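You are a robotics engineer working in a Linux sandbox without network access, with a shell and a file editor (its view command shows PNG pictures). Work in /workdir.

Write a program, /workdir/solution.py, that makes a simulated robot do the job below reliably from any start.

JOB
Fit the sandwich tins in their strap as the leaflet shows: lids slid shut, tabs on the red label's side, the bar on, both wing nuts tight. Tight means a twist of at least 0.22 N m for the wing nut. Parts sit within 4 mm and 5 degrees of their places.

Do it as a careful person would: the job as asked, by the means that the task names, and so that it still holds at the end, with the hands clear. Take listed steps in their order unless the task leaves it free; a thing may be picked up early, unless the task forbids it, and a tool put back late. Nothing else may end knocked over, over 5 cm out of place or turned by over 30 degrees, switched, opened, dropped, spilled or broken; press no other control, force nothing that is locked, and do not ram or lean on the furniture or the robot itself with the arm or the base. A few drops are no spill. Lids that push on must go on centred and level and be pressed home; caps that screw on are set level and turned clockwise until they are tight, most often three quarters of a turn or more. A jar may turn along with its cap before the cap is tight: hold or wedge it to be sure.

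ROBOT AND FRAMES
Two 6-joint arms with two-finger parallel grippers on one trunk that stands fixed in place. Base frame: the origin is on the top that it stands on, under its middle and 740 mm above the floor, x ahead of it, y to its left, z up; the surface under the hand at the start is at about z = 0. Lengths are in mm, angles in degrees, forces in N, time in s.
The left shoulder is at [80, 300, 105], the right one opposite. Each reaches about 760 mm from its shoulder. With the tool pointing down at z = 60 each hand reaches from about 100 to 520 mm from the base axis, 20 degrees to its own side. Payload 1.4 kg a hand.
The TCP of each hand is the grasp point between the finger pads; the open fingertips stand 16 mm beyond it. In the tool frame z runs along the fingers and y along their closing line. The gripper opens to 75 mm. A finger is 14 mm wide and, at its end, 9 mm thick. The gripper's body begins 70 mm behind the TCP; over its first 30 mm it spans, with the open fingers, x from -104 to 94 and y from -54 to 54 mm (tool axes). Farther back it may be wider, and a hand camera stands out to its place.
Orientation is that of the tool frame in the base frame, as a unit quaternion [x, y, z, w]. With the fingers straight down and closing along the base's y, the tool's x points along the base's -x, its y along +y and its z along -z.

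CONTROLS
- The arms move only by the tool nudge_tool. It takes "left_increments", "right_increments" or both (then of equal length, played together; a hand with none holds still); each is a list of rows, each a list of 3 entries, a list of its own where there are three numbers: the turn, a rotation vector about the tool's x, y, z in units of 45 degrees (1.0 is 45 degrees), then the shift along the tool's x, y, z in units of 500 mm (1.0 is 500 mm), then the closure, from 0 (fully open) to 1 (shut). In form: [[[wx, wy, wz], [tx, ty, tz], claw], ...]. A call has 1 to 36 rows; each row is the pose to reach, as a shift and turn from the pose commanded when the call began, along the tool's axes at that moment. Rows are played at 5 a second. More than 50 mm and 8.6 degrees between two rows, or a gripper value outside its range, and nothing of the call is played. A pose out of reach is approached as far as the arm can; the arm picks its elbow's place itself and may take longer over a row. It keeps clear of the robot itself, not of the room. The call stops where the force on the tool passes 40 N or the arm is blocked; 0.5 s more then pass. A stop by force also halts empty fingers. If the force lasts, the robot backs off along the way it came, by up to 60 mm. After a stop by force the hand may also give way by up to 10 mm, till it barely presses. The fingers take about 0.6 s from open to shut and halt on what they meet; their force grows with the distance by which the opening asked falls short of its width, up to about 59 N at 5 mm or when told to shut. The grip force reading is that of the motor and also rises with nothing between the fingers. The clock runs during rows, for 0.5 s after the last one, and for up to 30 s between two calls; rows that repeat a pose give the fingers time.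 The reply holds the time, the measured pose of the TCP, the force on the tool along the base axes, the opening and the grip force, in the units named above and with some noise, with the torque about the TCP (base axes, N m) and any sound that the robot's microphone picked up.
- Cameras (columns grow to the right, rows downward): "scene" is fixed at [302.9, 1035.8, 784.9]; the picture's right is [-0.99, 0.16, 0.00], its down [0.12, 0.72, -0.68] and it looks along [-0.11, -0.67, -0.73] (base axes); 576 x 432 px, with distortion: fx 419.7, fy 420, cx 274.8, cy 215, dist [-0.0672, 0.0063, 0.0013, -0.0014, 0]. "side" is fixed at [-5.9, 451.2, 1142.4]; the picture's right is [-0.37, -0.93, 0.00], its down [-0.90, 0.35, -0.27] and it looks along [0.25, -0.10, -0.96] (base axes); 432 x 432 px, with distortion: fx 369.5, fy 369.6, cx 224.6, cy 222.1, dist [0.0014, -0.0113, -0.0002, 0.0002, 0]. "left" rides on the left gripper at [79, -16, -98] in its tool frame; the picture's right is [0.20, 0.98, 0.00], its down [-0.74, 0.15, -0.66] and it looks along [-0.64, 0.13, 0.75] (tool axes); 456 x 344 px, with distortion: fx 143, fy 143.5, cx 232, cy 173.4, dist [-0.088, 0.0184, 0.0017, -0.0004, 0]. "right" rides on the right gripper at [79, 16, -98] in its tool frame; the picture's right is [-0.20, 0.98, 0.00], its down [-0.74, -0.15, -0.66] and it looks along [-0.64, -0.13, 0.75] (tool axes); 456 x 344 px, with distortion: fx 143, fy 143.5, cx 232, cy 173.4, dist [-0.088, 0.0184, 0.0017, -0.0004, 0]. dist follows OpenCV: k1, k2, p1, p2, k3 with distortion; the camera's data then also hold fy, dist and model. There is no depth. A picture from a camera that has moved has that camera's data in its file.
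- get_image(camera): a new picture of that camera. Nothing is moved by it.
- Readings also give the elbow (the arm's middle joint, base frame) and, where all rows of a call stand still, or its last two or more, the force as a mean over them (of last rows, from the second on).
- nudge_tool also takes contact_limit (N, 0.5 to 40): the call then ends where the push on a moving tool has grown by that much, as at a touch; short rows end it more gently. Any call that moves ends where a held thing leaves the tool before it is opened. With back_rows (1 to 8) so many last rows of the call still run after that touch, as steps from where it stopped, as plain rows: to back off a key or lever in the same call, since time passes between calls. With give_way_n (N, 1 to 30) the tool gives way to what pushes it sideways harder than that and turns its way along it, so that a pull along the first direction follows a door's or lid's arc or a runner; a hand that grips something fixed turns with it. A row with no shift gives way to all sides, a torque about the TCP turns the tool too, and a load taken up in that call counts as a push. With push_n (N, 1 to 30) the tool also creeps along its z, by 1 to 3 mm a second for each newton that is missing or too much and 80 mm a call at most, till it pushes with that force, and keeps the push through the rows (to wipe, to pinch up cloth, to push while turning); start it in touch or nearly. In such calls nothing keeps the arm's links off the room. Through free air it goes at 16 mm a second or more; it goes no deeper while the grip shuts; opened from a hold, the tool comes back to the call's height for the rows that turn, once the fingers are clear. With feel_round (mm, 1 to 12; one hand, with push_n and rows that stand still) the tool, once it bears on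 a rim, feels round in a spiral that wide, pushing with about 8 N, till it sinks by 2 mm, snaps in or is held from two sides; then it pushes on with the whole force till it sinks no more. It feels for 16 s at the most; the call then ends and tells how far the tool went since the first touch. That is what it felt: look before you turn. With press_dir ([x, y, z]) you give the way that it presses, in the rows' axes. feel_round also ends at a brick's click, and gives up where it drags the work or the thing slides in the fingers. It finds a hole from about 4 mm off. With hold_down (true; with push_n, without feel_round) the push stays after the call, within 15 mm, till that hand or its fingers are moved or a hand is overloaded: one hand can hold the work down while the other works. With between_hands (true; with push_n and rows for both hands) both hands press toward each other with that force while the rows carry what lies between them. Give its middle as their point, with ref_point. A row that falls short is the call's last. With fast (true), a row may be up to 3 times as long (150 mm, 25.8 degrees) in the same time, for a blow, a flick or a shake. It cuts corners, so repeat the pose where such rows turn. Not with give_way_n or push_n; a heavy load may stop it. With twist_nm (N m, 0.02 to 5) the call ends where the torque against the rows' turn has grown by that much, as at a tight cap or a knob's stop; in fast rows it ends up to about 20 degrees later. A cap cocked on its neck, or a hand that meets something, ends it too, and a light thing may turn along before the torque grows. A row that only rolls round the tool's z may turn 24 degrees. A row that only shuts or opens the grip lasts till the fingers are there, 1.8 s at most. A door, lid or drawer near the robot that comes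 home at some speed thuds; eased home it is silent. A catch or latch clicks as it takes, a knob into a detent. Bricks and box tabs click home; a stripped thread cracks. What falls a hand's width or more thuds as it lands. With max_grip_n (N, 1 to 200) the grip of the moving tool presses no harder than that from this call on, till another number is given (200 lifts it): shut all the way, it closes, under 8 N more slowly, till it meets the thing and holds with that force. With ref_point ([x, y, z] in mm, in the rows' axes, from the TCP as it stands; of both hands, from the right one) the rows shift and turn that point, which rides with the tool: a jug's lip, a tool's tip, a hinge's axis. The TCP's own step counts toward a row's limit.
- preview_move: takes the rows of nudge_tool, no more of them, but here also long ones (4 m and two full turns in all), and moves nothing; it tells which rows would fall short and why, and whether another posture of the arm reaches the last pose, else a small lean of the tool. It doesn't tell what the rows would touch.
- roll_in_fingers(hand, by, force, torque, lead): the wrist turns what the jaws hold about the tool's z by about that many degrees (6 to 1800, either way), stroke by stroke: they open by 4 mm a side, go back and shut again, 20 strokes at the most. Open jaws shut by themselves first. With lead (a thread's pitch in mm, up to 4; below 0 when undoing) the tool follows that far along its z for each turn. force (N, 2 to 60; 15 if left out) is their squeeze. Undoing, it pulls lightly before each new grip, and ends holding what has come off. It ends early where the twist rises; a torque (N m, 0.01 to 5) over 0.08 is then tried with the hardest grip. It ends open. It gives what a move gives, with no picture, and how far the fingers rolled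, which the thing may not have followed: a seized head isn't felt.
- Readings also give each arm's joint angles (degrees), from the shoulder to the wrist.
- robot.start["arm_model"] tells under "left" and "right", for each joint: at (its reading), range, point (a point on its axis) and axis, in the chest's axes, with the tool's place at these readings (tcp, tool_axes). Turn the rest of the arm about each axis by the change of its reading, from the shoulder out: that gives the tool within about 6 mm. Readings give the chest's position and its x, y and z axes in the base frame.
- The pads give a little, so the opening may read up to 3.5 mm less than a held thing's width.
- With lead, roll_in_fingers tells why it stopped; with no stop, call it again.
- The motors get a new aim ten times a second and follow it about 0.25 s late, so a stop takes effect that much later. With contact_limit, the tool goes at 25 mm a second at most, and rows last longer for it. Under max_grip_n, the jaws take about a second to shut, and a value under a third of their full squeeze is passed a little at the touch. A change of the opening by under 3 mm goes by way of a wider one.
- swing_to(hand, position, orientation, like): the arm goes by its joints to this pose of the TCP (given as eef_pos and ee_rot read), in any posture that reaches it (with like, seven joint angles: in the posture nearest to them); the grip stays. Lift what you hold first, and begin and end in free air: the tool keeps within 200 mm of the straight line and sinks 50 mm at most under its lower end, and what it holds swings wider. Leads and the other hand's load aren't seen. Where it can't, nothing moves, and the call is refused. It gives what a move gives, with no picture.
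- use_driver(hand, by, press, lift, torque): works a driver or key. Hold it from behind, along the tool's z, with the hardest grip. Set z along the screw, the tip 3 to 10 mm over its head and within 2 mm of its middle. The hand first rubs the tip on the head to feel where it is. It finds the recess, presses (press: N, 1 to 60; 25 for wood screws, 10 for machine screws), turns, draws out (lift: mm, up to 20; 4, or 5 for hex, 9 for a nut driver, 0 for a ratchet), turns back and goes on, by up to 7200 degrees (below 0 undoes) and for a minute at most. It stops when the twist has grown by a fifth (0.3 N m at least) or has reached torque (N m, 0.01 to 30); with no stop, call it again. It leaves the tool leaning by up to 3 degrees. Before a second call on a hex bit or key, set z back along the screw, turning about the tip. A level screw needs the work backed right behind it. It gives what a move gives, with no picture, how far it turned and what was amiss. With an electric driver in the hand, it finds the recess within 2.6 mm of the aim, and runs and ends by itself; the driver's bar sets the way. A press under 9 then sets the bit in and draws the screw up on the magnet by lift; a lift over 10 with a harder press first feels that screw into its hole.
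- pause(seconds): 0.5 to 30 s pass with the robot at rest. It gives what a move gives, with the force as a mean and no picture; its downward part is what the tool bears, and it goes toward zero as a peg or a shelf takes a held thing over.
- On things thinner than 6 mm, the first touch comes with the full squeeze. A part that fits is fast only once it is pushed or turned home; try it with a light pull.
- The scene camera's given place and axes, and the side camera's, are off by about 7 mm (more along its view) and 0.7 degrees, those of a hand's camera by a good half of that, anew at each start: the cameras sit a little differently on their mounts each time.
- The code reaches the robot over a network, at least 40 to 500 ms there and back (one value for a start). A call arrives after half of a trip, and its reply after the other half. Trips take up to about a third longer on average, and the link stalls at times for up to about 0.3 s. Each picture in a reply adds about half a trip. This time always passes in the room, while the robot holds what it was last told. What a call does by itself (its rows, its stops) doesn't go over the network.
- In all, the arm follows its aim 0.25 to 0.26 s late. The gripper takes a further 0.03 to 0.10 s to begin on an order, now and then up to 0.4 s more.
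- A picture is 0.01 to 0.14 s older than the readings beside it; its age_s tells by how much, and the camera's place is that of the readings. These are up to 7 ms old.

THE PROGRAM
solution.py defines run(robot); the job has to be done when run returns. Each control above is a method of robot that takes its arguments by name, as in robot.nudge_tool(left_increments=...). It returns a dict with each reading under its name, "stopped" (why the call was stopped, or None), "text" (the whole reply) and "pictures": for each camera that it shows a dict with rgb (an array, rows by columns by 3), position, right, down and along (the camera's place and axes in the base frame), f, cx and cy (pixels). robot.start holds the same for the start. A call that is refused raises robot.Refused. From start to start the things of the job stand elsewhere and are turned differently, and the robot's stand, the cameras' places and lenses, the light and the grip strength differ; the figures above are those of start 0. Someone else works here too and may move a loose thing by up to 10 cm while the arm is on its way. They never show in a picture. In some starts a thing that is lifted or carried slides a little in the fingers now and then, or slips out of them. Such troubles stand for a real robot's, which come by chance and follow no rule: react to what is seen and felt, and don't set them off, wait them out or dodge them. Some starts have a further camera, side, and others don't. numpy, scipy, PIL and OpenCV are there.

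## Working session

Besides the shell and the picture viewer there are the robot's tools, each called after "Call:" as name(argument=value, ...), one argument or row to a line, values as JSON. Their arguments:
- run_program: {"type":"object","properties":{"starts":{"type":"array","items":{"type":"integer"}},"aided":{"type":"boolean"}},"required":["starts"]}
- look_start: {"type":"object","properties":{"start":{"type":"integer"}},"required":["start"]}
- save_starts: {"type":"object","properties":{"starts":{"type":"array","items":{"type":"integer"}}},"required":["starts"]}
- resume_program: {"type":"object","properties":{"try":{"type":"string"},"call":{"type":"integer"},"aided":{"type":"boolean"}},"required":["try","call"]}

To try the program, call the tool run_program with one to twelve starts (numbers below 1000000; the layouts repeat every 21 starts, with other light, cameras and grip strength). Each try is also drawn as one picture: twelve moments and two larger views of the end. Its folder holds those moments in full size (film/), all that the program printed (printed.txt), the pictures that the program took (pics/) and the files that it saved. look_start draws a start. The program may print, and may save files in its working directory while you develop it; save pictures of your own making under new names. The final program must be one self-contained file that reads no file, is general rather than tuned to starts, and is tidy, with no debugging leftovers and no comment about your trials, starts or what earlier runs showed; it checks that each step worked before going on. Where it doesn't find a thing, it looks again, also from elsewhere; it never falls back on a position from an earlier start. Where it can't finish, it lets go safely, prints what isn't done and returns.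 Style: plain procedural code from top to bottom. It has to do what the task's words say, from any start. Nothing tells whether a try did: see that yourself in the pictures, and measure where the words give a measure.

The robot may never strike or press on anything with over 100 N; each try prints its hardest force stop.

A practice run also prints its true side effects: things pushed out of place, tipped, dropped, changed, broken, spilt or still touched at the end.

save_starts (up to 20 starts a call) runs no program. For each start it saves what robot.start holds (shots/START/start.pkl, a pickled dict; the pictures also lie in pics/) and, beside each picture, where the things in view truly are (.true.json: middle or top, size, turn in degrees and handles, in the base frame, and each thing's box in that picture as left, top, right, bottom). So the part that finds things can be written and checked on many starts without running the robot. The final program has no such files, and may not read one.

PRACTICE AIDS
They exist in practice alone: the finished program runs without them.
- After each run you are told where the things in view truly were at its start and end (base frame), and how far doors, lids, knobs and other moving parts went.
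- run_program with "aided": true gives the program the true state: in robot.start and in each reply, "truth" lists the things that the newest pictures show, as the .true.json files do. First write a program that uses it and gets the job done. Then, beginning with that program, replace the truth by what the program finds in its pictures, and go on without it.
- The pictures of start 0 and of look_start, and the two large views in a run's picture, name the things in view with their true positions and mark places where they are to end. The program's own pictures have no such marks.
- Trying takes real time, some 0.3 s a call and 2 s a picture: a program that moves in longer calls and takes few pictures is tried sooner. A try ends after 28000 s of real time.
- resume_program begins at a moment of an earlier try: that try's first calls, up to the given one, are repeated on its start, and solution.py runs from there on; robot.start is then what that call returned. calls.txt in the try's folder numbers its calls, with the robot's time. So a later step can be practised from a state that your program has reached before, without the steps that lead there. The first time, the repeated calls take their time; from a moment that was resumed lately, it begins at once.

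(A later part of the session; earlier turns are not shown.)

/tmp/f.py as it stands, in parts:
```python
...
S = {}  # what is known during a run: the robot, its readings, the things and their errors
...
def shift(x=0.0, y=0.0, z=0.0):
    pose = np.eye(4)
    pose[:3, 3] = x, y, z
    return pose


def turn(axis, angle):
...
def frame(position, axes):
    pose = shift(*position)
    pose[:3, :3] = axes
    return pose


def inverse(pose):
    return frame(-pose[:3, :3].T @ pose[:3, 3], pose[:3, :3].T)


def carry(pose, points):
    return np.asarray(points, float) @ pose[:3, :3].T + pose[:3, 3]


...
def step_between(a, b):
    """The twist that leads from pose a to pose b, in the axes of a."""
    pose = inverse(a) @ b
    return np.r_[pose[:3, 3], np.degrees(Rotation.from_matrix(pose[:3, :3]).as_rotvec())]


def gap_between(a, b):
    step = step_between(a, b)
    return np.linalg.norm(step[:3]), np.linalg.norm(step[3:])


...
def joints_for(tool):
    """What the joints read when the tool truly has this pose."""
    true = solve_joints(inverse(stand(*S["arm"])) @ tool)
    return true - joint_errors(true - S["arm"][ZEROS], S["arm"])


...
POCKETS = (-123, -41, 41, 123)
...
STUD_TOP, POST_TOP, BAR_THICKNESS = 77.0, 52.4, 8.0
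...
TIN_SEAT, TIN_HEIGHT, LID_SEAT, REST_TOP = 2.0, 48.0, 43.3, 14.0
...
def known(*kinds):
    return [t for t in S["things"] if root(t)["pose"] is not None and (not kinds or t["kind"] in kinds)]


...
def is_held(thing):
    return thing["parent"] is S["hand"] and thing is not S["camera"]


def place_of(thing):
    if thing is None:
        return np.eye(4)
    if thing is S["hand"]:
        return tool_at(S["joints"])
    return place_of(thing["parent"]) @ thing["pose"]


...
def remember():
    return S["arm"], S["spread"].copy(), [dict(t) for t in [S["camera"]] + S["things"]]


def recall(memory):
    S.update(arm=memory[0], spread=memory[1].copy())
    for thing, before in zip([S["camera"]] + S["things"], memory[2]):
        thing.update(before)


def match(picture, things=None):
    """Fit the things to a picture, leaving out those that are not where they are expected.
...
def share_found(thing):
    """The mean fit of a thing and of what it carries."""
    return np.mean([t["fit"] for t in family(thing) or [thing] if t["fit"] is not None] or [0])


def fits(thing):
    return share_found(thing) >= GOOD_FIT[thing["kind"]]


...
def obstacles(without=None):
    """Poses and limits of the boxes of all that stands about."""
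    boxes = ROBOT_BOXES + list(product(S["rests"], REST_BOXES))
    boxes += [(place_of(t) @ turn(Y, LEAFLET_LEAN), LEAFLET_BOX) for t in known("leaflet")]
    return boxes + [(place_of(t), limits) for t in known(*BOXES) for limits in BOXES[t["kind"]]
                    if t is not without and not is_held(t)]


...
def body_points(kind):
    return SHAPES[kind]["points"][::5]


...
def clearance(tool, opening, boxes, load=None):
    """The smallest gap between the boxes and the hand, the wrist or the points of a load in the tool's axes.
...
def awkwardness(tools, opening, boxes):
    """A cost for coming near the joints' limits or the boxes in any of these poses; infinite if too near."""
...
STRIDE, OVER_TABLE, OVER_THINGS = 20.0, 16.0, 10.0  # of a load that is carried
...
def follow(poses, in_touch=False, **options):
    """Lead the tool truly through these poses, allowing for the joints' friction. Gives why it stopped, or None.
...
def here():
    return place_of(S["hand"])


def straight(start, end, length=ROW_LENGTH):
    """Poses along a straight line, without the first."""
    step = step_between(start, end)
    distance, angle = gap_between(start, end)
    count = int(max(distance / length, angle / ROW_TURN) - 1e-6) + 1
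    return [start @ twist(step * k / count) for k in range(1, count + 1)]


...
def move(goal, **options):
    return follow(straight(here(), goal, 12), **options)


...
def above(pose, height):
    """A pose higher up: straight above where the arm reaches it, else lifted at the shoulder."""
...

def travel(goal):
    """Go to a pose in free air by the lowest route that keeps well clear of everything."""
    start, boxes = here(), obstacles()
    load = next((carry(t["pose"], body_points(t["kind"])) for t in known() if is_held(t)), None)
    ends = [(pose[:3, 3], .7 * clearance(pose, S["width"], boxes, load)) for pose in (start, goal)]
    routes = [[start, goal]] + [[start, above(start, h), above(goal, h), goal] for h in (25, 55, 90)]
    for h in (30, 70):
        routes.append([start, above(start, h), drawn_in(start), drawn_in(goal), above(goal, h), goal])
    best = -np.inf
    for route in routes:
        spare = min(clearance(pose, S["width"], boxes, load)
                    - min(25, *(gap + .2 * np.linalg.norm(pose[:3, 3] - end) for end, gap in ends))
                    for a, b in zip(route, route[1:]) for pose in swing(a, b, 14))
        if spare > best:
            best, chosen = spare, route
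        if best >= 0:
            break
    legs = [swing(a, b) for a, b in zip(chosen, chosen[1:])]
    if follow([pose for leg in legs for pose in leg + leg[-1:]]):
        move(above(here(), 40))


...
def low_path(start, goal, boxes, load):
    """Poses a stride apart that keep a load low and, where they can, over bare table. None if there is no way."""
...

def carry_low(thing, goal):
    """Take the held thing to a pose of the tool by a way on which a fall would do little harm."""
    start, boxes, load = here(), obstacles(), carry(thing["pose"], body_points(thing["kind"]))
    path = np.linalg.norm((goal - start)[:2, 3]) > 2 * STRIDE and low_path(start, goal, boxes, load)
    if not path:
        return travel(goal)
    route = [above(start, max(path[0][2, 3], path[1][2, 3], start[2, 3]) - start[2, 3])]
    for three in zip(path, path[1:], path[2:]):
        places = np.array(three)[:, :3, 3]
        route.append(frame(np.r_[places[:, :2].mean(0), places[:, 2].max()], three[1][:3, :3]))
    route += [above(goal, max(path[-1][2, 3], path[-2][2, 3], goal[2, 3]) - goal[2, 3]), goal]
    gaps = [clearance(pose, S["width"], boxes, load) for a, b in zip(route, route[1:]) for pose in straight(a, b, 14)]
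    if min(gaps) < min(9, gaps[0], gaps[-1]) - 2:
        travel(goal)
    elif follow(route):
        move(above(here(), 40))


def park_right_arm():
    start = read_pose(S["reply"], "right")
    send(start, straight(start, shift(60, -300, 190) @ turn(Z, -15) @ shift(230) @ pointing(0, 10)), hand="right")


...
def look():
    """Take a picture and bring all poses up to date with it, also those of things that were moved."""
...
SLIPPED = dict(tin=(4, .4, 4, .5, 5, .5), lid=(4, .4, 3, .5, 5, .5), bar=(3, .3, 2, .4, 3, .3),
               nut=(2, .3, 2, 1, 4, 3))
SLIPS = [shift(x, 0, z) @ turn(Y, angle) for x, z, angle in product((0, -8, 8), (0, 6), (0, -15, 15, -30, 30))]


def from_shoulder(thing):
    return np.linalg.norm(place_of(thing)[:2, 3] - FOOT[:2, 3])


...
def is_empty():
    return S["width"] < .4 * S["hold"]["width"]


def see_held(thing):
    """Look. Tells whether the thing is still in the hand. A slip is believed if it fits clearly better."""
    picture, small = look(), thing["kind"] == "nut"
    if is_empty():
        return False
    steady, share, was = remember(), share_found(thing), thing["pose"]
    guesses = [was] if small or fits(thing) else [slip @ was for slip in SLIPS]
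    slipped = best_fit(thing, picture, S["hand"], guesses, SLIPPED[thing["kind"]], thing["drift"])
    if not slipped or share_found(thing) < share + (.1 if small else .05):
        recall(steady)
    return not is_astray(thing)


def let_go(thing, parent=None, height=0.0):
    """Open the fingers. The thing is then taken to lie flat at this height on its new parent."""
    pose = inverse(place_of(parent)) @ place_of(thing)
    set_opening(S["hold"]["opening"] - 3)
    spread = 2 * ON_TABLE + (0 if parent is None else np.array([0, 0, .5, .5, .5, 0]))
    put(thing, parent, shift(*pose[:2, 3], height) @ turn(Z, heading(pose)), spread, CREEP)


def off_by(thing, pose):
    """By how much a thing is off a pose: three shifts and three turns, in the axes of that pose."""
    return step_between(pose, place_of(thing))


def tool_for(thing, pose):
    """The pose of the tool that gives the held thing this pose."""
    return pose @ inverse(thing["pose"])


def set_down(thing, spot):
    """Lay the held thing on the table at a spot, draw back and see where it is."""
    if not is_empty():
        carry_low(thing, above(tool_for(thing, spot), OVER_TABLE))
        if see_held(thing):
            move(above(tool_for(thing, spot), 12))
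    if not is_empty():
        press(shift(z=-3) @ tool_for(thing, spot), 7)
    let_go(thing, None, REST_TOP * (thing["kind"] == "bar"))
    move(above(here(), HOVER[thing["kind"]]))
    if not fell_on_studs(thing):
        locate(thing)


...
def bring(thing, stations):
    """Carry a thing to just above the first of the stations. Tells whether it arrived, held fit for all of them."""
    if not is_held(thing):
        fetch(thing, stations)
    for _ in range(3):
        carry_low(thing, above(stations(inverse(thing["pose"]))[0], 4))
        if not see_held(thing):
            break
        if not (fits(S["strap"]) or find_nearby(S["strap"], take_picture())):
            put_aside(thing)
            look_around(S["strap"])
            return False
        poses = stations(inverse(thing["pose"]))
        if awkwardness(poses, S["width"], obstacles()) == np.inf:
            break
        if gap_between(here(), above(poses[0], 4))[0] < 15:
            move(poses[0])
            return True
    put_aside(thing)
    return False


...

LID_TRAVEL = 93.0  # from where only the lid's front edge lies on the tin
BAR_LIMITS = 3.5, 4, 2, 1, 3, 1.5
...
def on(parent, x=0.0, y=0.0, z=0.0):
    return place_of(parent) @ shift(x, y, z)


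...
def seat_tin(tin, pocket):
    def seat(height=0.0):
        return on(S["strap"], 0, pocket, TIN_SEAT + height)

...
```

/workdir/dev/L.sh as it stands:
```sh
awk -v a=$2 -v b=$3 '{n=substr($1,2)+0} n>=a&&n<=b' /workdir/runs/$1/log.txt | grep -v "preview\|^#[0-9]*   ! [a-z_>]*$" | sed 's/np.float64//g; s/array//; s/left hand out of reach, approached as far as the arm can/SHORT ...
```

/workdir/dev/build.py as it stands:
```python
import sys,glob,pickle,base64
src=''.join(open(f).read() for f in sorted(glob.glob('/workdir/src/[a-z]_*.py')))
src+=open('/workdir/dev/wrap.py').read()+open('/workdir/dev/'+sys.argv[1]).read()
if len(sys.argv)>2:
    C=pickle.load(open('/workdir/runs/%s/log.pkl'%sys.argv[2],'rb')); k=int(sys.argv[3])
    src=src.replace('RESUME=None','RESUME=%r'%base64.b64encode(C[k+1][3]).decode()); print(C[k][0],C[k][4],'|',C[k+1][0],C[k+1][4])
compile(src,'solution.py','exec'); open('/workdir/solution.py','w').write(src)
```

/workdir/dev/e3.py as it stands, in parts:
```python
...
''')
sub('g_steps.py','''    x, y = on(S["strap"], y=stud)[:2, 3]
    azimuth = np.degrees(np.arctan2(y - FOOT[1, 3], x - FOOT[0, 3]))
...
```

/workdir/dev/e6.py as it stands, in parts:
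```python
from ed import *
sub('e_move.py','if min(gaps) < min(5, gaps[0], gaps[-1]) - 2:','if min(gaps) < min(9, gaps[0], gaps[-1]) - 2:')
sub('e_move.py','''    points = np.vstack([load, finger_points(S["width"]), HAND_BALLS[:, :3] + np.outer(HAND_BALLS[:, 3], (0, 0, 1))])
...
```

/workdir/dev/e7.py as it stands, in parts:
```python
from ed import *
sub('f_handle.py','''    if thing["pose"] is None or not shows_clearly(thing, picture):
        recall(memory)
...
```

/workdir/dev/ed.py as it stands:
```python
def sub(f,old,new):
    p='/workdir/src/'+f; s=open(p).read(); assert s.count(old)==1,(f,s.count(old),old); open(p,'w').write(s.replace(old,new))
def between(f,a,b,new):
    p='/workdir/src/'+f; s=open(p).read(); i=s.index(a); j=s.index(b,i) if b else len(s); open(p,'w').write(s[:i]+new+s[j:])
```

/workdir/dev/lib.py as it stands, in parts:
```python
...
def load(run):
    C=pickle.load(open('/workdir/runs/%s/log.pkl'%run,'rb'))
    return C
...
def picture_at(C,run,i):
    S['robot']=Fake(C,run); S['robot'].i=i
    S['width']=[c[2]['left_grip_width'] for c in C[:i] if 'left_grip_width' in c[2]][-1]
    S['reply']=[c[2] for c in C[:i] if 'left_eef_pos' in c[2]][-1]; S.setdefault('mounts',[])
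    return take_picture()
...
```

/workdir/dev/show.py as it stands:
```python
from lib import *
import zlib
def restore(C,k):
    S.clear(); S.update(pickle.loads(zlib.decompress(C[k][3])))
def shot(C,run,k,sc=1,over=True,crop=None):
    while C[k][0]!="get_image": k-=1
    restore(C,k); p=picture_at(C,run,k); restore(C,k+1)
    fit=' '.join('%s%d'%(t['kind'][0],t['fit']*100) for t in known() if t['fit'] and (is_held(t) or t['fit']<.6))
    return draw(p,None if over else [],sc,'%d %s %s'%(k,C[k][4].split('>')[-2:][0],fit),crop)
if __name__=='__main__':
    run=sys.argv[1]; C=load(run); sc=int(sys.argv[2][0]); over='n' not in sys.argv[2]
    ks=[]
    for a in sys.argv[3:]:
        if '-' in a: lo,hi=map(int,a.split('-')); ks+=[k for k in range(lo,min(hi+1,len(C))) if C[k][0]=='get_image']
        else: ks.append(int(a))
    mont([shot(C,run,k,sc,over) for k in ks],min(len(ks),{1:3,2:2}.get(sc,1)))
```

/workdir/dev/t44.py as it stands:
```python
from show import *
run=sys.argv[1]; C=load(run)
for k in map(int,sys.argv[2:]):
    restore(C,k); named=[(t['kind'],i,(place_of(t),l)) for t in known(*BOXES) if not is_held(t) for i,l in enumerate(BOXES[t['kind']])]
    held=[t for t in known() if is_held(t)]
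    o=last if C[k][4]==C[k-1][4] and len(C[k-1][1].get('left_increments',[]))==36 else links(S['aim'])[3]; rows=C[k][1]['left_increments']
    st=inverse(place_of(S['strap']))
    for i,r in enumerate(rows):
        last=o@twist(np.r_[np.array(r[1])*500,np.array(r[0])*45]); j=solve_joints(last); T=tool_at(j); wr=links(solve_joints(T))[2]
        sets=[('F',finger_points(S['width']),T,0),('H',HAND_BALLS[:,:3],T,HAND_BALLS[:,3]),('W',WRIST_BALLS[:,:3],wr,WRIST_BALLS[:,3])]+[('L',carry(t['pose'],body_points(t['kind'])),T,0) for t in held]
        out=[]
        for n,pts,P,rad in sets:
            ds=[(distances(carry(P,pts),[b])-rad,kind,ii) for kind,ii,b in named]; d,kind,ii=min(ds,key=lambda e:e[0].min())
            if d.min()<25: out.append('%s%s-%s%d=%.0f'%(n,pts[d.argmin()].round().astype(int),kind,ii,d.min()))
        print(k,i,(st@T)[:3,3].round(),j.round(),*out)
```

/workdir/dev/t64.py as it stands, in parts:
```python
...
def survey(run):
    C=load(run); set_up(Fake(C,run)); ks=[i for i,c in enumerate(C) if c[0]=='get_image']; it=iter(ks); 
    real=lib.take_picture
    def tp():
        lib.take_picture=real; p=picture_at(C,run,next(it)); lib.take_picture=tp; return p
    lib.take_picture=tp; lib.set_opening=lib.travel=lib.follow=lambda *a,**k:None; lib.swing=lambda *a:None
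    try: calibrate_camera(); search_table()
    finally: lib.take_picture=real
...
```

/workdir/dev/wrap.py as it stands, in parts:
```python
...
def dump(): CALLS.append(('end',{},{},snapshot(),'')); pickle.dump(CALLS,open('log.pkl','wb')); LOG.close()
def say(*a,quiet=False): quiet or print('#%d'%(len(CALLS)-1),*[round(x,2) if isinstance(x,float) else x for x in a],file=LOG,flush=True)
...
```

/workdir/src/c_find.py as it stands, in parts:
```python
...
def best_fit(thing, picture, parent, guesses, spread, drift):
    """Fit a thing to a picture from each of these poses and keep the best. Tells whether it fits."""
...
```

View /workdir/view/a.png

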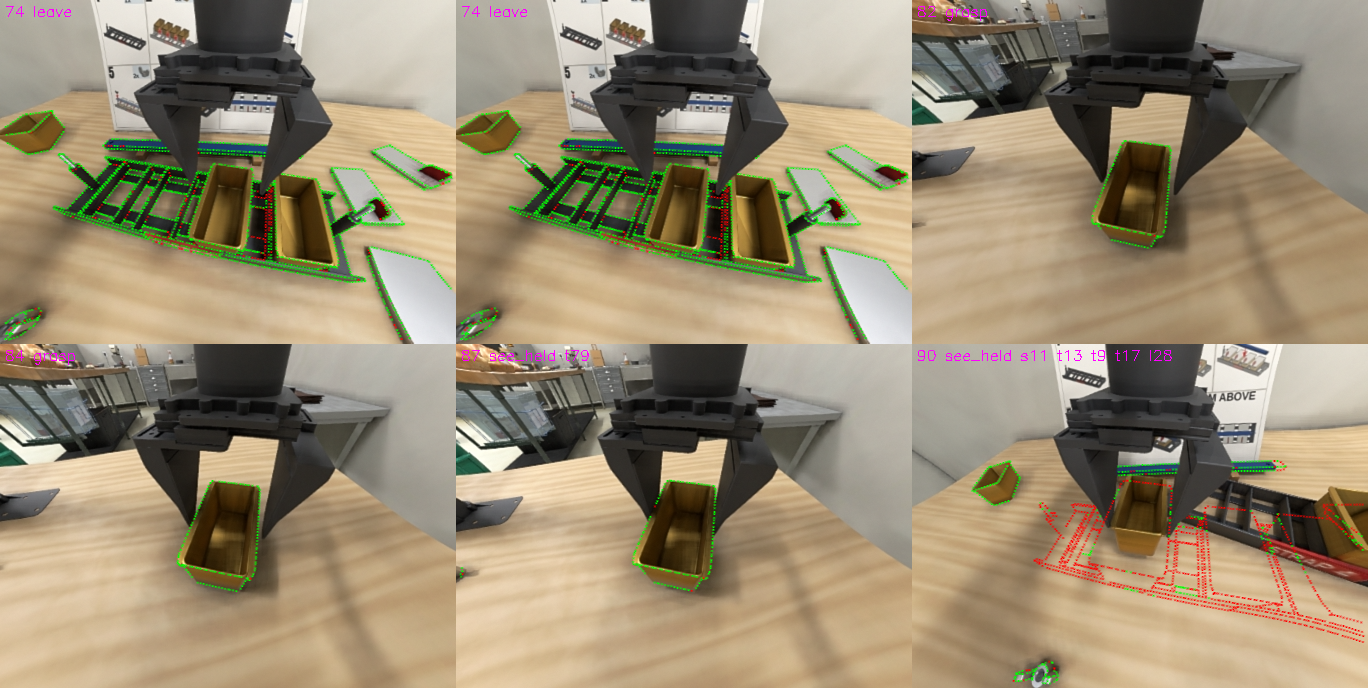

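```bash
cd /workdir/dev; python t44.py 049_start182 88 89 | cut -c1-170
```

```text
88 0 [-138.  398.   67.] [-73.  29.  82.  70.  93.  81.]
88 1 [-140.  388.   65.] [-73.  27.  85.  69.  93.  75.]
88 2 [-142.  376.   63.] [-73.  25.  87.  67.  92.  69.]
88 3 [-145.  365.   63.] [-73.  23.  91.  66.  92.  67.]
88 4 [-148.  353.   63.] [-73.  21.  94.  65.  92.  65.]
88 5 [-148.  343.   63.] [-72.  20.  96.  65.  92.  60.]
88 6 [-147.  333.   63.] [-72.  18.  97.  64.  92.  55.]
88 7 [-147.  323.   63.] [-71.  17.  99.  64.  92.  52.]
88 8 [-146.  313.   63.] [-70.  15. 101.  63.  92.  48.]
88 9 [-139.  295.   63.] [-68.  12. 105.  63.  92.  47.]
88 10 [-136.  286.   63.] [-66.  11. 106.  62.  92.  44.]
88 11 [-132.  277.   63.] [-65.  10. 108.  62.  92.  42.]
88 12 [-129.  268.   63.] [-63.   9. 109.  62.  92.  40.]
88 13 [-126.  259.   63.] [-61.   8. 110.  62.  92.  37.]
88 14 [-122.  250.   63.] [-60.   7. 111.  62.  92.  35.]
88 15 [-119.  241.   63.] [-58.   6. 113.  61.  92.  33.]
88 16 [-115.  232.   63.] [-56.   5. 114.  61.  92.  31.]
88 17 [-112.  223.   63.] [-54.   4. 115.  61.  92.  29.]
88 18 [-109.  214.   63.] [-52.   3. 116.  61.  92.  27.]
88 19 [-105.  205.   63.] [-50.   3. 117.  61.  92.  25.] L[49 20 37]-nut1=24
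88 20 [-106.  194.   71.] [-48.   1. 117.  63.  92.  23.] L[48 20 45]-nut1=15
88 21 [-106.  184.   78.] [-46.  -1. 117.  65.  92.  21.] L[47 21 46]-nut1=13
88 22 [-105.  173.   79.] [-43.  -3. 118.  65.  92.  20.] L[47 18 47]-nut1=12
88 23 [-105.  163.   80.] [-41.  -4. 119.  66.  92.  18.] L[47 18 47]-nut1=12
88 24 [-104.  143.   80.] [-37.  -7. 122.  66.  92.  19.] L[41 22 47]-nut1=12
88 25 [-101.  134.   80.] [-34.  -7. 122.  66.  91.  17.] L[-45 -21  47]-strap0=11
88 26 [-98. 125.  80.] [-31.  -8. 123.  66.  91.  16.] L[-45 -21  47]-strap0=10
88 27 [-95. 116.  80.] [-28.  -8. 123.  66.  91.  15.] L[-47 -16  47]-strap0=10
88 28 [-91. 108.  80.] [-25.  -8. 123.  66.  91.  14.] L[-47  -9  47]-strap0=10
88 29 [-88.  99.  80.] [-22.  -8. 123.  66.  91.  13.] L[-47  -1  47]-strap0=10
88 30 [-85.  90.  80.] [-19.  -8. 123.  66.  91.  12.] L[-47  13  47]-strap0=10
88 31 [-69.  75.  80.] [-14.  -6. 122.  65.  91.  14.] L[-33  21  47]-strap0=10
88 32 [-59.  69.  80.] [-10.  -5. 120.  65.  91.  11.] L[-18  21  47]-strap0=10
88 33 [-50.  62.  80.] [ -7.  -3. 118.  65.  91.   8.] L[-4 21 47]-strap0=10
88 34 [-37.  57.  80.] [ -5.  -0. 116.  65.  91.   6.] L[11 21 47]-strap0=10
88 35 [-24.  51.  80.] [ -3.   3. 113.  65.  91.   5.] L[26 21 47]-strap0=10
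89 0 [-13.  46.  81.] [ -1.   5. 110.  66.  91.   1.] L[-47  20  47]-strap0=11
89 1 [-0. 40. 83.] [  1.   8. 107.  67.  91.  -3.] F[ -7 -37  16]-tin1=23 L[-47  20  47]-strap0=13
89 2 [-0. 40. 83.] [  1.   8. 107.  67.  91.  -3.] F[ -7 -37  16]-tin1=23 L[-47  20  47]-strap0=13
```

```bash
cd /workdir/dev; cat > t66.py <<'E'
import re,glob,numpy as np
for f in sorted(glob.glob('/workdir/runs/04[0-9]_*/log.txt')):
    L=[l for l in open(f) if 'preview' not in l]; prev=''
    for l in L:
        m=re.match(r'#(\d+) SLIP\? (\w+) (\S+) (\S+) \[(.*)\]',l)
        if m:
            v=np.array(m[5].split(),float)
            if (abs(v[4])>4 or np.abs(v[:3]).max()>3) and float(m[4])>float(m[3])+.05: print(f[14:26],m[1],m[2],m[3],m[4],v[[0,2,4]],'<',prev[:32].strip())
        prev=l
E
python t66.py | grep -v " nut " | cut -c1-120; grep -h "^#[0-9]* carry" ../runs/04[0-9]_*/log.txt | awk '{print $3}' | sort | uniq -c
```

```text
047_start154 107 tin 0.27 0.85 [ -0.9  -0.7 -12.8] < #106   ! lower>press stopped in
047_start155 104 tin 0.44 0.84 [ -0.7   1.4 -13.7] < #103   ! lower>press stopped in
047_start158 217 lid 0.52 0.82 [  2.9 -18.5  -0.2] < #214 grip lid [-0.5  0.   0.8  0
047_start159 194 tin 0.26 0.85 [  0.9  -0.1 -15.7] < #193   ! lower>press stopped in
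047_start165 123 tin 0.41 0.86 [-0.7 -0.3 -7.7] < #122   ! lower>press stopped in
048_start166 101 tin 0.35 0.86 [  0.2   1.4 -15.7] < #100   ! lower>press stopped in
048_start171 49 tin 0.4 0.84 [  0.5   1.1 -14.9] < #48   ! lower>press stopped in r
048_start177 122 tin 0.43 0.84 [-2.4 -3.7  0.5] < #119 carry tin 23 10 [18, 16, 16
049_start176 136 tin 0.31 0.86 [  0.9   0.8 -10.1] < #135   ! lower>press stopped in
049_start182 90 tin 0.14 0.38 [ 6.9 -4.  30. ] < #90 REFIND bar (array([ 66.3, -3
049_start182 92 tin 0.16 0.36 [ 6.2 -7.9 15. ] < #92 REFIND strap None
049_start183 117 tin 0.43 0.84 [ -0.2   1.6 -14.8] < #116   ! lower>press stopped in
049_start183 144 tin 0.06 0.32 [-8.  0.  0.] < #141 grip tin [-0.1  0.  -1.  -0
049_start184 327 bar 0.49 0.86 [ 7.8 -2.3 -3.6] < #326   ! lower>press stopped in
049_start184 330 bar 0.29 0.86 [-7.9  1.8 -5.2] < #329   ! lower>press stopped in
049_start186 154 tin 0.35 0.85 [ 0.2  0.1 -8.5] < #153   ! lower>press stopped in
049_start186 310 lid 0.36 0.81 [-2.5 -4.8  1.4] < #307 carry lid 31 11 [18, 17, 17
049_start186 322 lid 0.22 0.81 [-4.6  2.8 15.4] < #320 lid [-92.2   0.2  -2.1   0.
049_start186 326 lid 0.45 0.83 [-1.5  0.8  5.6] < #324 NO LOW PATH 1.87
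049_start186 334 lid 0.31 0.83 [-5.3  1.8  9.9] < #332 lid [-93.1  -0.9  -2.2  -0.
049_start186 338 lid 0.6 0.82 [-1.7  0.5  4.5] < #336 carry lid 6 10 [61, 31, 31,
     34 bar
    184 lid
     85 nut
    162 tin
```

```bash
cd /workdir/dev; cat show.py | head -40; cat > t67.py <<'E'
from show import *
import lib
run='049_start182'; C=load(run); restore(C,90); p=picture_at(C,run,90); t=[t for t in known() if is_held(t)][0]; was=t['pose']; m=remember()
t0=time.time()
for x in (-56,-44,-32,-20):
    recall(m); ok=best_fit(t,p,S['hand'],[shift(x)@turn(Y,a)@was for a in (0,-15,15)],SLIPPED['tin'],t['drift']); print(x,ok,round(t['fit'],2),step_between(inverse(was),inverse(t['pose'])).round(1))
print(time.time()-t0)
E
OMP_NUM_THREADS=1 python t67.py; bash L.sh 049_start184 315 336 | cut -c1-120;  bash L.sh 049_start188 318 356 | cut -c1-120; bash L.sh 049_start183 140 152 | cut -c1-120
```

```text
from lib import *
import zlib
def restore(C,k):
    S.clear(); S.update(pickle.loads(zlib.decompress(C[k][3])))
def shot(C,run,k,sc=1,over=True,crop=None):
    while C[k][0]!="get_image": k-=1
    restore(C,k); p=picture_at(C,run,k); restore(C,k+1)
    fit=' '.join('%s%d'%(t['kind'][0],t['fit']*100) for t in known() if t['fit'] and (is_held(t) or t['fit']<.6))
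    return draw(p,None if over else [],sc,'%d %s %s'%(k,C[k][4].split('>')[-2:][0],fit),crop)
if __name__=='__main__':
    run=sys.argv[1]; C=load(run); sc=int(sys.argv[2][0]); over='n' not in sys.argv[2]
    ks=[]
    for a in sys.argv[3:]:
        if '-' in a: lo,hi=map(int,a.split('-')); ks+=[k for k in range(lo,min(hi+1,len(C))) if C[k][0]=='get_image']
        else: ks.append(int(a))
    mont([shot(C,run,k,sc,over) for k in ks],min(len(ks),{1:3,2:2}.get(sc,1)))
-56 False 0.42 [ 54.1  -0.   14.5   0.  -15.   -0. ]
-44 True 0.63 [40.  -0.1 -8.2 -0.2 -1.3  0. ]
-32 True 0.6 [39.2  0.  -7.2 -0.2 -1.4 -0.2]
-20 False 0.42 [19.3  0.  -5.2  0.  15.   0. ]
1.666656732559204
#326   ! lower>press stopped in row
#327 SLIP? bar 0.49 0.86 [ 7.8 -0.4 -2.3  0.2 -3.6 -0.3]
#327 lower bar [ 0.3  6.6  9.5 -3.8  0.3 -0.1] 0.86 [-0.9, 1.5, -0.2]
#328   ! lay_bar>rub stopped in row
#329   ! lower>press stopped in row
#330 SLIP? bar 0.29 0.86 [-7.9 -0.1  1.8  0.1 -5.2 -0.1]
#330 lower bar [ 0.8 -2.  10.8 -3.2 -0.9 -0.1] 0.86 [-1.2, -1.0, -0.4]
#333 lower bar [-0.5 -0.5  0.1 -0.4  0.2 -0.3] 0.86 [0.3, -0.9, 0.9]
#336 left bar [ 0.1  0.1 52.5  0.   0.  -0.1] 0.86
#336 plan nut 214 [(0, 35, 0, False)]
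#320 held 21.3 [-0.  -0.2  0.   0.1  0.1 -0. ] 0.84
#320 carry bar 7 10 [38, 66, 87, 91]
#332   ! lower>press stopped in row
#333 SLIP? bar 0.78 0.85 [-0.1  0.1 -0.   0.  -1.7  0. ]
#333 lower bar [ 1.4 -0.5 12.  -2.4 -0.4 -0.3] 0.85 [0.5, 0.0, 1.1]
#335   ! lower>press stopped in row
#336 SLIP? bar 0.8 0.85 [-0.1  0.1  0.1  0.  -1.3  0.1]
#336 lower bar [ 0.2 -0.2 12.  -1.   0.2 -0.1] 0.8 [-0.8, 0.2, 0.9]
#337   ! lower>press stopped in row
#338 lower bar [ 0.2 -0.3 12.2 -1.5  0.3 -0.2] 0.84 [-0.7, -0.8, 2.0]
#340   ! lower>press stopped in row
#341 SLIP? bar 0.79 0.84 [-0.1  0.1  0.3  0.  -1.7  0.2]
#341 lower bar [ 1.7 -0.7 12.5 -2.   0.5  0. ] 0.84 [-1.6, -0.7, 2.1]
#342 AGAIN bar
#342 NO LOW PATH 0.54
#351   ! lower>press stopped in row
#352 lower bar [ 0.7 -1.6 13.2 -0.7 -0.1 -0.5] 0.82 [-0.9, 0.0, 1.5]
#353   ! lower>press stopped in row
#354 lower bar [ 0.1 -0.8 12.3 -0.6  0.2 -0.7] 0.83 [-1.8, 0.4, -2.2]
#356   ! lower>press stopped in row
#141 grip tin [-0.1  0.  -1.  -0.  -0.1 -0.1] 0.83 [-1.8, 0.1, 1.4]
#144 SLIP? tin 0.06 0.32 [-8.  0.  0.  0.  0.  0.]
#144 NO LOW PATH 1.57
#145   ! carry_low>travel stopped in row 1 (left hand): the held thing left the tool
#147 LOST tin 0.0
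#150 plan tin 639 [(68, 56, 58, False)]
```

```bash
cd /workdir/dev; cat > t68.py <<'E'
from show import *
import glob
res={'tin':[],'bar':[]}
for f in sorted(glob.glob('/workdir/runs/04[789]_*/log.pkl')):
    run=f.split('/')[-2]; C=load(run)
    for k,c in enumerate(C):
        if c[4].endswith('lower>press') and 'home_in' in C[k-1][4]:
            restore(C,k); t=[t for t in known() if is_held(t)][0]
            if t['kind'] not in res: continue
            def off():
                t=[t for t in known() if is_held(t)][0]; o=off_by(t,place_of(S['strap']))
                if t['kind']=='tin': o[1]-=min(POCKETS,key=lambda p:abs(p-o[1]))
                return o
            a=off(); restore(C,k+2); b=off()
            res[t['kind']].append((run[9:],k,C[k-1][0]=='get_image',a,b))
pickle.dump(res,open('/tmp/t68.pkl','wb'))
for r,k,pic,a,b in res['bar']: print(r,k,int(pic),a[[0,1,3,5]].round(1),'->',round(b[2]-POST_TOP),b[[0,1,5]].round(1))
T=res['tin']; good=np.array([x[3] for x in T if x[4][2]<6]); print('tins good',len(good),good.mean(0).round(2),good.std(0).round(2), np.array([x[4] for x in T if x[4][2]<6]).mean(0).round(2))
for r,k,pic,a,b in T:
    if b[2]>=6: print(r,k,int(pic),a.round(1),'->',b[[0,2,4]].round(0))
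E
OMP_NUM_THREADS=1 python t68.py
```

```text
154 327 0 [11.7  1.2  0.   0.1] -> 0 [11.4  0.7 -0. ]
155 389 0 [ 2.  -3.5  0.1 -0.1] -> 11 [ 1.1 -3.5 -0.2]
156 306 0 [24.3  5.2  0.1 -0.2] -> 0 [24.6  5.5 -0. ]
157 305 1 [-1.3 -9.2 -0.1 -0.1] -> 0 [-1.5 -9.2 -0. ]
158 440 0 [-3.8 11.8 -0.3 -0. ] -> 0 [-3.2 12.3 -0. ]
160 460 0 [ 0.6  6.8 -0.1 -0. ] -> 0 [ 1.2  6.6 -0. ]
161 329 0 [-1.   3.8  0.  -0.1] -> 0 [-1.2  3.8  0. ]
162 413 0 [ 3.4  1.1 -0.1 -0. ] -> 0 [3.1 0.4 0. ]
163 314 1 [ 4.4 -1.8 -0.  -0.1] -> 0 [ 4.4 -1.5  0. ]
164 359 1 [ 4.1  1.2 -0.   0. ] -> 0 [ 3.8  1.5 -0. ]
165 351 1 [ 9.  -3.3 -0.1  0. ] -> 0 [ 9.  -3.5  0. ]
166 356 0 [0.6 0.9 0.  0.1] -> 0 [ 0. -0.  0.]
167 337 1 [ 0.1 -0.  -0.   0. ] -> 0 [-0.  0.  0.]
168 321 1 [ 0.1  0.2  0.2 -0. ] -> 22 [-1.4 -0.6 -0.2]
169 313 1 [ 0.1  0.2  0.  -0. ] -> 0 [0. 0. 0.]
170 332 0 [ 0.6  0.2  0.  -0.1] -> 12 [ 0.9 -0.4 -0.2]
171 350 1 [-0.   0.3  0.   0.1] -> 0 [0. 0. 0.]
172 294 0 [ 0.7 -0.2  0.2 -0.1] -> 0 [-0.  0. -0.]
173 327 0 [ 0.9 -0.   0.1  0.1] -> 0 [-0.  0.  0.]
177 310 0 [ 0.4 -0.  -0.4  0.2] -> 12 [ 1.  -2.3 -0.2]
179 392 0 [0.2 0.6 0.1 0. ] -> 24 [1.3 0.8 0. ]
180 353 0 [ 0.4 -0.  -0.  -0. ] -> 12 [ 0.5 -0.7 -0.2]
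180 379 0 [-0.6 -0.   0.2 -0.2] -> 24 [-0.8  1.2  0.1]
181 441 1 [-0.1 -0.1  0.1 -0. ] -> 0 [-0.  0. -0.]
174 334 1 [-0.1 -0.1  0.2  0. ] -> 0 [-0.  0. -0.]
175 359 0 [-0.4 -0.2  0.2 -0.1] -> 0 [0. 0. 0.]
176 350 0 [-0.2 -0.4  0.1 -0.1] -> 0 [ 0.  0. -0.]
178 316 0 [ 0.3 -0.   0.2  0. ] -> 0 [ 0. -0. -0.]
183 422 0 [ 0.5 -1.3  0.  -0.2] -> 0 [ 0. -0. -0.]
184 326 0 [-0.6 -0.3  0.1  0.1] -> 10 [ 0.3  6.6 -0.1]
185 354 1 [-0.1  0.4  0.2  0.1] -> 0 [-0.  0.  0.]
186 406 1 [-0.1  0.1  0.3  0.1] -> 0 [0. 0. 0.]
187 341 0 [ 0.6  0.3  0.1 -0. ] -> 0 [0. 0. 0.]
188 332 0 [-0.3  0.5 -0.   0. ] -> 12 [ 1.4 -0.5 -0.3]
188 351 1 [ 0.1  0.3 -0.1 -0.1] -> 13 [ 0.7 -1.6 -0.5]
200 399 0 [-0.5 -0.3  0.1 -0.1] -> 0 [-0.  0.  0.]
tins good 142 [ 0.43  0.21 26.95  0.05 -0.02 -0.03] [8.2  3.42 0.44 0.13 0.17 0.15] [ 0.96  0.2   2.14  0.05 -0.11 -0.05]
154 106 1 [10.8  0.4 27.3 -0.1 -0.2 -0.1] -> [ 5. 15. 11.]
155 103 0 [ 0.5 -3.4 27.6  0.1  0.2  0.2] -> [-4. 13. 12.]
159 193 0 [-38.4 -12.2  27.7  -0.   -0.2   0.1] -> [-44.  13.  14.]
165 122 1 [ 8.9 -4.  27.  -0.1 -0.1 -0.1] -> [ 5. 19.  7.]
166 100 0 [-0.3  0.6 26.3 -0.   0.  -0. ] -> [-4. 12. 14.]
171 48 1 [ 0.5 -0.6 27.   0.   0.2 -0.3] -> [-7. 13. 14.]
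179 176 1 [ 0.5 -0.5 27.   0.1 -0.1 -0.1] -> [-0. 16.  0.]
176 135 1 [-0.8 -0.2 26.5 -0.  -0.  -0.1] -> [-4. 17.  9.]
183 116 0 [ 0.1  0.3 27.7  0.1 -0.1  0.1] -> [-9. 13. 14.]
185 85 0 [ 1.  -0.4 26.9  0.   0.   0. ] -> [ 0. 15.  0.]
186 153 0 [-0.7  0.7 26.3  0.2  0.1 -0.3] -> [-5. 18.  8.]
```

```bash
cd /workdir; python - <<'E'
import sys; sys.path.insert(0,'dev')
from ed import *
between('e_move.py','def carry_low(thing, goal):','def park_right_arm','''def gaps_along(route):
    boxes, load = obstacles(), load_points()
    return [clearance(pose, S["width"], boxes, load) for a, b in zip(route, route[1:]) for pose in straight(a, b, 14)]


def low_route(goal):
    """A smooth way for the held thing on which a fall would do little harm. None if there is no clear one."""
    start = here()
    path = np.linalg.norm((goal - start)[:2, 3]) > 2 * STRIDE and low_path(start, goal, obstacles(), load_points())
    if not path:
        say('NO LOW PATH', np.linalg.norm((goal - start)[:2, 3]))
        return None
    route = [above(start, max(path[0][2, 3], path[1][2, 3], start[2, 3]) - start[2, 3])]
    for three in zip(path, path[1:], path[2:]):
        places = np.array(three)[:, :3, 3]
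        route.append(frame(np.r_[places[:, :2].mean(0), places[:, 2].max()], three[1][:3, :3]))
    route += [above(goal, max(path[-1][2, 3], path[-2][2, 3], goal[2, 3]) - goal[2, 3]), goal]
    gaps = gaps_along(route)
    say('carry', len(path), round(min(gaps)), [round(carry(p, load_points())[:, 2].min()) for p in route[::2]])
    return route if min(gaps) > min(9, gaps[0], gaps[-1]) - 2 else None


''')
sub('e_move.py','''    start, boxes = here(), obstacles()
    load = next((carry(t["pose"], body_points(t["kind"])) for t in known() if is_held(t)), None)
''','''    start, boxes, load = here(), obstacles(), load_points()
''')
sub('e_move.py','''def travel(goal):''','''def load_points():
    return next((carry(t["pose"], body_points(t["kind"])) for t in known() if is_held(t)), None)


def travel(goal):''')
between('f_handle.py','SLIPS = [shift','def from_shoulder','''# The slips to try when it does not show where it was: slides along the tool's x, and turns about its y.
LONG_SLIPS = [*product((0, -8, 8), (0, -15, 15, -30, 30)), *product((-44, -32, -20, 20, 32, 44), (0, -15, 15))]
SLIPS = dict(tin=LONG_SLIPS, lid=LONG_SLIPS, bar=[*product([0], range(-15, 16, 5))], nut=[(0, 0)])
LEG = 5  # strides that a load is carried between two looks


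''')
between('f_handle.py','    picture, small = look(), thing','    slipped = best_fit','''    picture, kind = look(), thing["kind"]
    if is_empty():
        say('LOST', thing['kind'], S['width'])
        return False
    steady, share, was = remember(), share_found(thing), thing["pose"]
    guesses = [was] if fits(thing) else [shift(x, 0, z) @ turn(Y, angle) @ was
                                         for (x, angle), z in product(SLIPS[kind], (0, 7))]
''')
sub('f_handle.py','guesses, SLIPPED[thing["kind"]], thing["drift"])','guesses, SLIPPED[kind], thing["drift"])')
sub('f_handle.py','share + (.1 if small else .05):','share + (.1 if kind == "nut" else .05):')
sub('f_handle.py','''def let_go(thing''','''def carry_along(thing, route):
    """Follow a route with the held thing, looking on the way. Tells whether it stayed clear to its end."""
    least = min(gaps_along(route)) - 3
    for first in range(0, len(route), LEG):
        if first:
            see_held(thing)
            if is_empty() or min(gaps_along(route[first - 1:])) < least:
                say('NEW ROUTE', least, min(gaps_along(route[first - 1:])))
                return False
        if follow(route[first:first + LEG]):
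            move(above(here(), 40))
            return False
    return True


def carry_to(thing, goal):
    """Take the held thing to the tool's pose that the function gives, low if it can. Tells whether it is still held."""
    for attempt in range(5):
        route = attempt < 4 and low_route(goal())
        if not route:
            travel(goal())
        if not route or carry_along(thing, route) or is_empty():
            break
    return see_held(thing)


def let_go(thing''')
sub('f_handle.py','''    if not is_empty():
        carry_low(thing, above(tool_for(thing, spot), OVER_TABLE))
        if see_held(thing):
            move(above(tool_for(thing, spot), 12))
''','''    if not is_empty() and carry_to(thing, lambda: above(tool_for(thing, spot), OVER_TABLE)):
        move(above(tool_for(thing, spot), 12))
''')
sub('f_handle.py','''        carry_low(thing, above(stations(inverse(thing["pose"]))[0], 4))
        if not see_held(thing):
            break
''','''        if not carry_to(thing, lambda: above(stations(inverse(thing["pose"]))[0], 4)):
            break
''')
sub('f_handle.py','''        if awkwardness(poses, S["width"], obstacles()) == np.inf:
            say('UNFIT HOLD', thing['kind'], min(map(joint_room, poses)))
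''','''        slid = gap_between(S["hold"]["held"], inverse(thing["pose"]))[0]
        if slid > 15 or awkwardness(poses, S["width"], obstacles()) == np.inf:
            say('UNFIT HOLD', thing['kind'], slid, min(map(joint_room, poses)))
''')
sub('g_steps.py','return on(S["strap"], 0, pocket, TIN_SEAT + height)','return on(S["strap"], TIN_AIM, pocket, TIN_SEAT + height)')
sub('g_steps.py','LID_TRAVEL = 93.0','TIN_AIM = 0.7  # off the middle of a pocket, since the label narrows it\nLID_TRAVEL = 93.0')
E
grep -n "carry_low" src/*.py dev/*.py dev/*.sh; cat dev/y8.py; python dev/final.py /tmp/f.py
```

```text
dev/t24.py:15:        t0=time.time(); carry_low(t,above(tool_for(t,spot),22) if spot is not None else above(stations(hold['held'])[0],4)); TM.append(time.time()-t0)
dev/t29.py:8:while 'carry_low' in C[k][4] or 'travel' in C[k][4]:
dev/t41.py:8:    for k in [k for k,c in enumerate(C) if c[4].endswith('start_nut>bring>carry_low')]:
dev/y8.py:4:_carry=carry_low; _follow=follow; ARM=[None]
dev/y8.py:5:def carry_low(thing,goal):
# practice: drop each kind of thing on purpose somewhere along its carry, to exercise the recovery
import random
DROPS=dict(tin=3,lid=3,bar=1,nut=2)
_carry=carry_low; _follow=follow; ARM=[None]
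def carry_low(thing,goal):
    if DROPS[thing['kind']]>0 and not thing.get('dropped'): ARM[0]=thing
    try: _carry(thing,goal)
    finally: ARM[0]=None
def follow(poses,**k):
    thing=ARM[0]
    if thing is None or len(poses)<6: return _follow(poses,**k)
    ARM[0]=None; thing['dropped']=True; DROPS[thing['kind']]-=1
    n=RNG.randrange(len(poses)//3,len(poses)); _follow(poses[:n],**k)
    say('DROP',thing['kind'],n,len(poses),place_of(thing)[:3,3])
    S['grip']=float(np.clip(1-(S['width']+9)/75,0,1)); _follow(poses[n:n+1]*4); set_opening(0)
    return 'left'
RNG=random.Random()
_tight=tighten_nut
def tighten_nut(nut,stud):
    move(above(here(),35)); return True
job=run
def run(robot):
    try: job(robot)
    finally: dump()
1964 lines; long: []
```

```bash
cd /workdir/dev; cat > t69.py <<'E'
from show import *
import lib
lib.say=lambda *a,**k:print(*[np.round(x,1) if isinstance(x,(np.ndarray,float)) else x for x in a])
for run,k in (('049_start182',90),('049_start183',144),('049_start184',327),('049_start186',322),('047_start158',217)):
    C=load(run); restore(C,k); p=picture_at(C,run,k); t=[t for t in known() if is_held(t)][0]
    lib.take_picture=lambda:p; t0=time.time(); print(run,see_held(t),t['fit'],round(time.time()-t0,1), gap_between(S["hold"]["held"], inverse(t["pose"])))
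run='049_start182'; C=load(run); restore(C,88); t=[t for t in known() if is_held(t)][0]; n=[0]
def follow(poses,**k):
    S['joints']=joints_for(poses[-1]); print('leg',len(poses),poses[-1][:3,3].round())
def see(t):
    n[0]+=1
    if n[0]==2: t['pose']=shift(-40,0,8)@t['pose']
    return True
lib.follow=follow; lib.see_held=see; t0=time.time()
print(carry_to(t,lambda:above(on(S['strap'],0,41,32)@inverse(t['pose']),4)),time.time()-t0)
E
OMP_NUM_THREADS=1 python t69.py 2>&1 | cut -c1-150; python show.py 049_start183 2n 141 144
```

```text
REFIND strap (array([  64.86, -152.99,    0.  ,   -0.  ,    0.  ,  -16.8 ]), np.float64(0.71))
REFIND lid (array([  0.01, 131.32,   0.  ,   0.  ,   0.  , -19.01]), np.float64(0.56))
REFIND bar (array([ 66.35, -37.91,   0.  ,   0.  ,  -0.  ,   2.43]), np.float64(0.75))
SLIP? tin 0.1 0.7 [ 44.7  -0.3 -13.9   0.1  -3.3   0.8]
049_start182 True 0.6918864829885804 14.1 (np.float64(46.4929916817163), np.float64(3.5558648904198757))
REFIND strap (array([  17.29, -116.15,   -0.  ,    0.  ,    0.  ,   22.79]), np.float64(0.69))
REFIND bar (array([  55.98,  -33.84,    0.  ,   -0.  ,   -0.  , -125.97]), np.float64(0.59))
SLIP? tin 0.3 0.6 [49.   0.2 -3.2 -0.   1.1 -0.1]
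049_start183 True 0.6372038675023899 13.4 (np.float64(52.18006781853202), np.float64(1.1647665401355327))
REFIND strap None
SLIP? bar 0.1 0.1 [  0.   0.   0.   0. -10.  -0.]
049_start184 False 0.07523933899346064 7.5 (np.float64(1.8092591112426242), np.float64(0.2744859228768892))
REFIND strap None
REFIND bar (array([43.09, 23.72,  0.  ,  0.  , -0.  ,  1.02]), np.float64(0.72))
SLIP? lid 0.2 0.5 [ -0.   0.  -0.  -0. -30.   0.]
049_start186 False 0.1861441567547531 16.8 (np.float64(5.592628707532656), np.float64(4.427329305265534))
REFIND strap None
REFIND bar (array([  47.78,  -90.64,    0.  ,   -0.  ,   -0.  , -132.21]), np.float64(0.68))
SLIP? lid 0.1 0.4 [ 42.5   0.   11.4   0.  -15.    0. ]
047_start158 False 0.09685104739210587 15.6 (np.float64(0.8564483909595366), np.float64(0.14543611333805165))
carry 21 10 [18, 16, 16, 16, 16, 16, 33, 33, 33, 33, 36]
leg 5 [191. 582.  63.]
leg 5 [218. 490.  63.]
NEW ROUTE 7.0 2.1
carry 11 10 [16, 33, 33, 33, 33, 36]
leg 5 [215. 407.  88.]
leg 5 [257. 317.  88.]
leg 2 [275. 302.  91.]
True 3.411406993865967
```

```bash
cd /workdir/dev; python - <<'E'
s=open('t69.py').read()
s=s.replace("for run,k in","real=lib.take_picture\nfor run,k in").replace("    C=load(run); restore(C,k); p=","    lib.take_picture=real; C=load(run); restore(C,k); p=")
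s=s[:s.index("run='049_start182'; C=load(run); restore(C,88)")]
open('t69.py','w').write(s)
E
OMP_NUM_THREADS=1 python t69.py 2>&1 | cut -c1-150
```

```text
REFIND strap (array([  64.86, -152.99,    0.  ,   -0.  ,    0.  ,  -16.8 ]), np.float64(0.71))
REFIND lid (array([  0.01, 131.32,   0.  ,   0.  ,   0.  , -19.01]), np.float64(0.56))
REFIND bar (array([ 66.35, -37.91,   0.  ,   0.  ,  -0.  ,   2.43]), np.float64(0.75))
SLIP? tin 0.1 0.7 [ 44.7  -0.3 -13.9   0.1  -3.3   0.8]
049_start182 True 0.6918864829885804 15.1 (np.float64(46.4929916817163), np.float64(3.5558648904198757))
SLIP? tin 0.1 0.5 [-20.   0.   0.   0.   0.   0.]
049_start183 False 0.06182990888047669 7.8 (np.float64(3.128116068354057), np.float64(0.09767861499970891))
SLIP? bar 0.5 0.9 [-0.3 -0.4 -2.6  0.2 -3.7 -0.3]
049_start184 True 0.8574442395743497 3.5 (np.float64(1.3984587451757586), np.float64(3.4058967899491797))
SLIP? lid 0.2 0.8 [-4.6  0.1  2.8  0.1 15.4 -0. ]
049_start186 True 0.8060407642180956 11.0 (np.float64(8.024496275088058), np.float64(19.780043054722668))
SLIP? lid 0.5 0.8 [  3.    0.1 -18.6  -0.1  -0.3  -0.2]
047_start158 True 0.81645014975131 9.7 (np.float64(17.98977717568248), np.float64(0.5114180297005632))
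```

View /workdir/view/a.png

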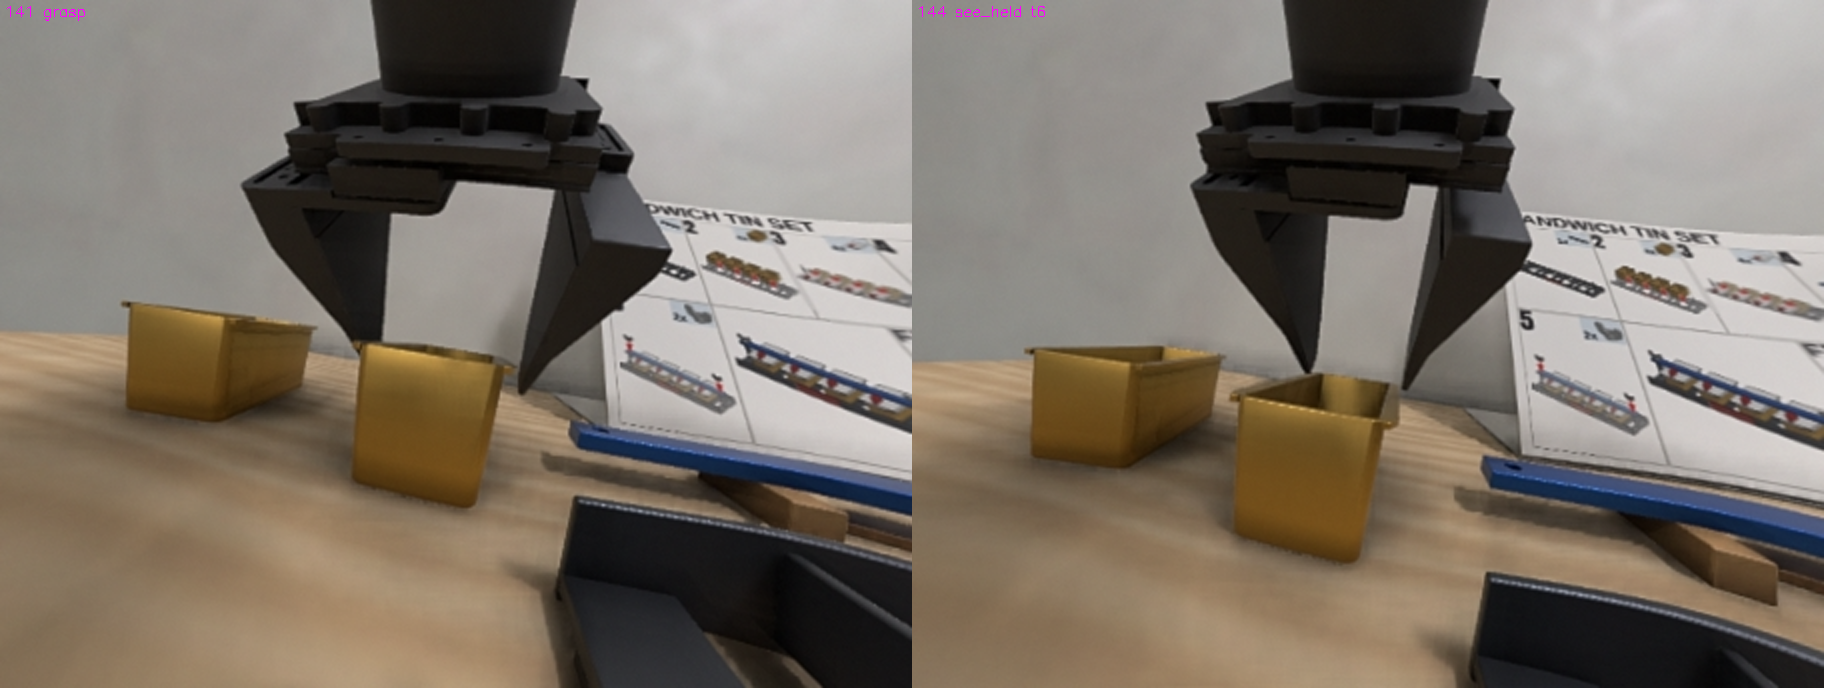

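```bash
cd /workdir; cp -r src src_v8; python dev/build.py y4.py
```

```text
(no output)
```

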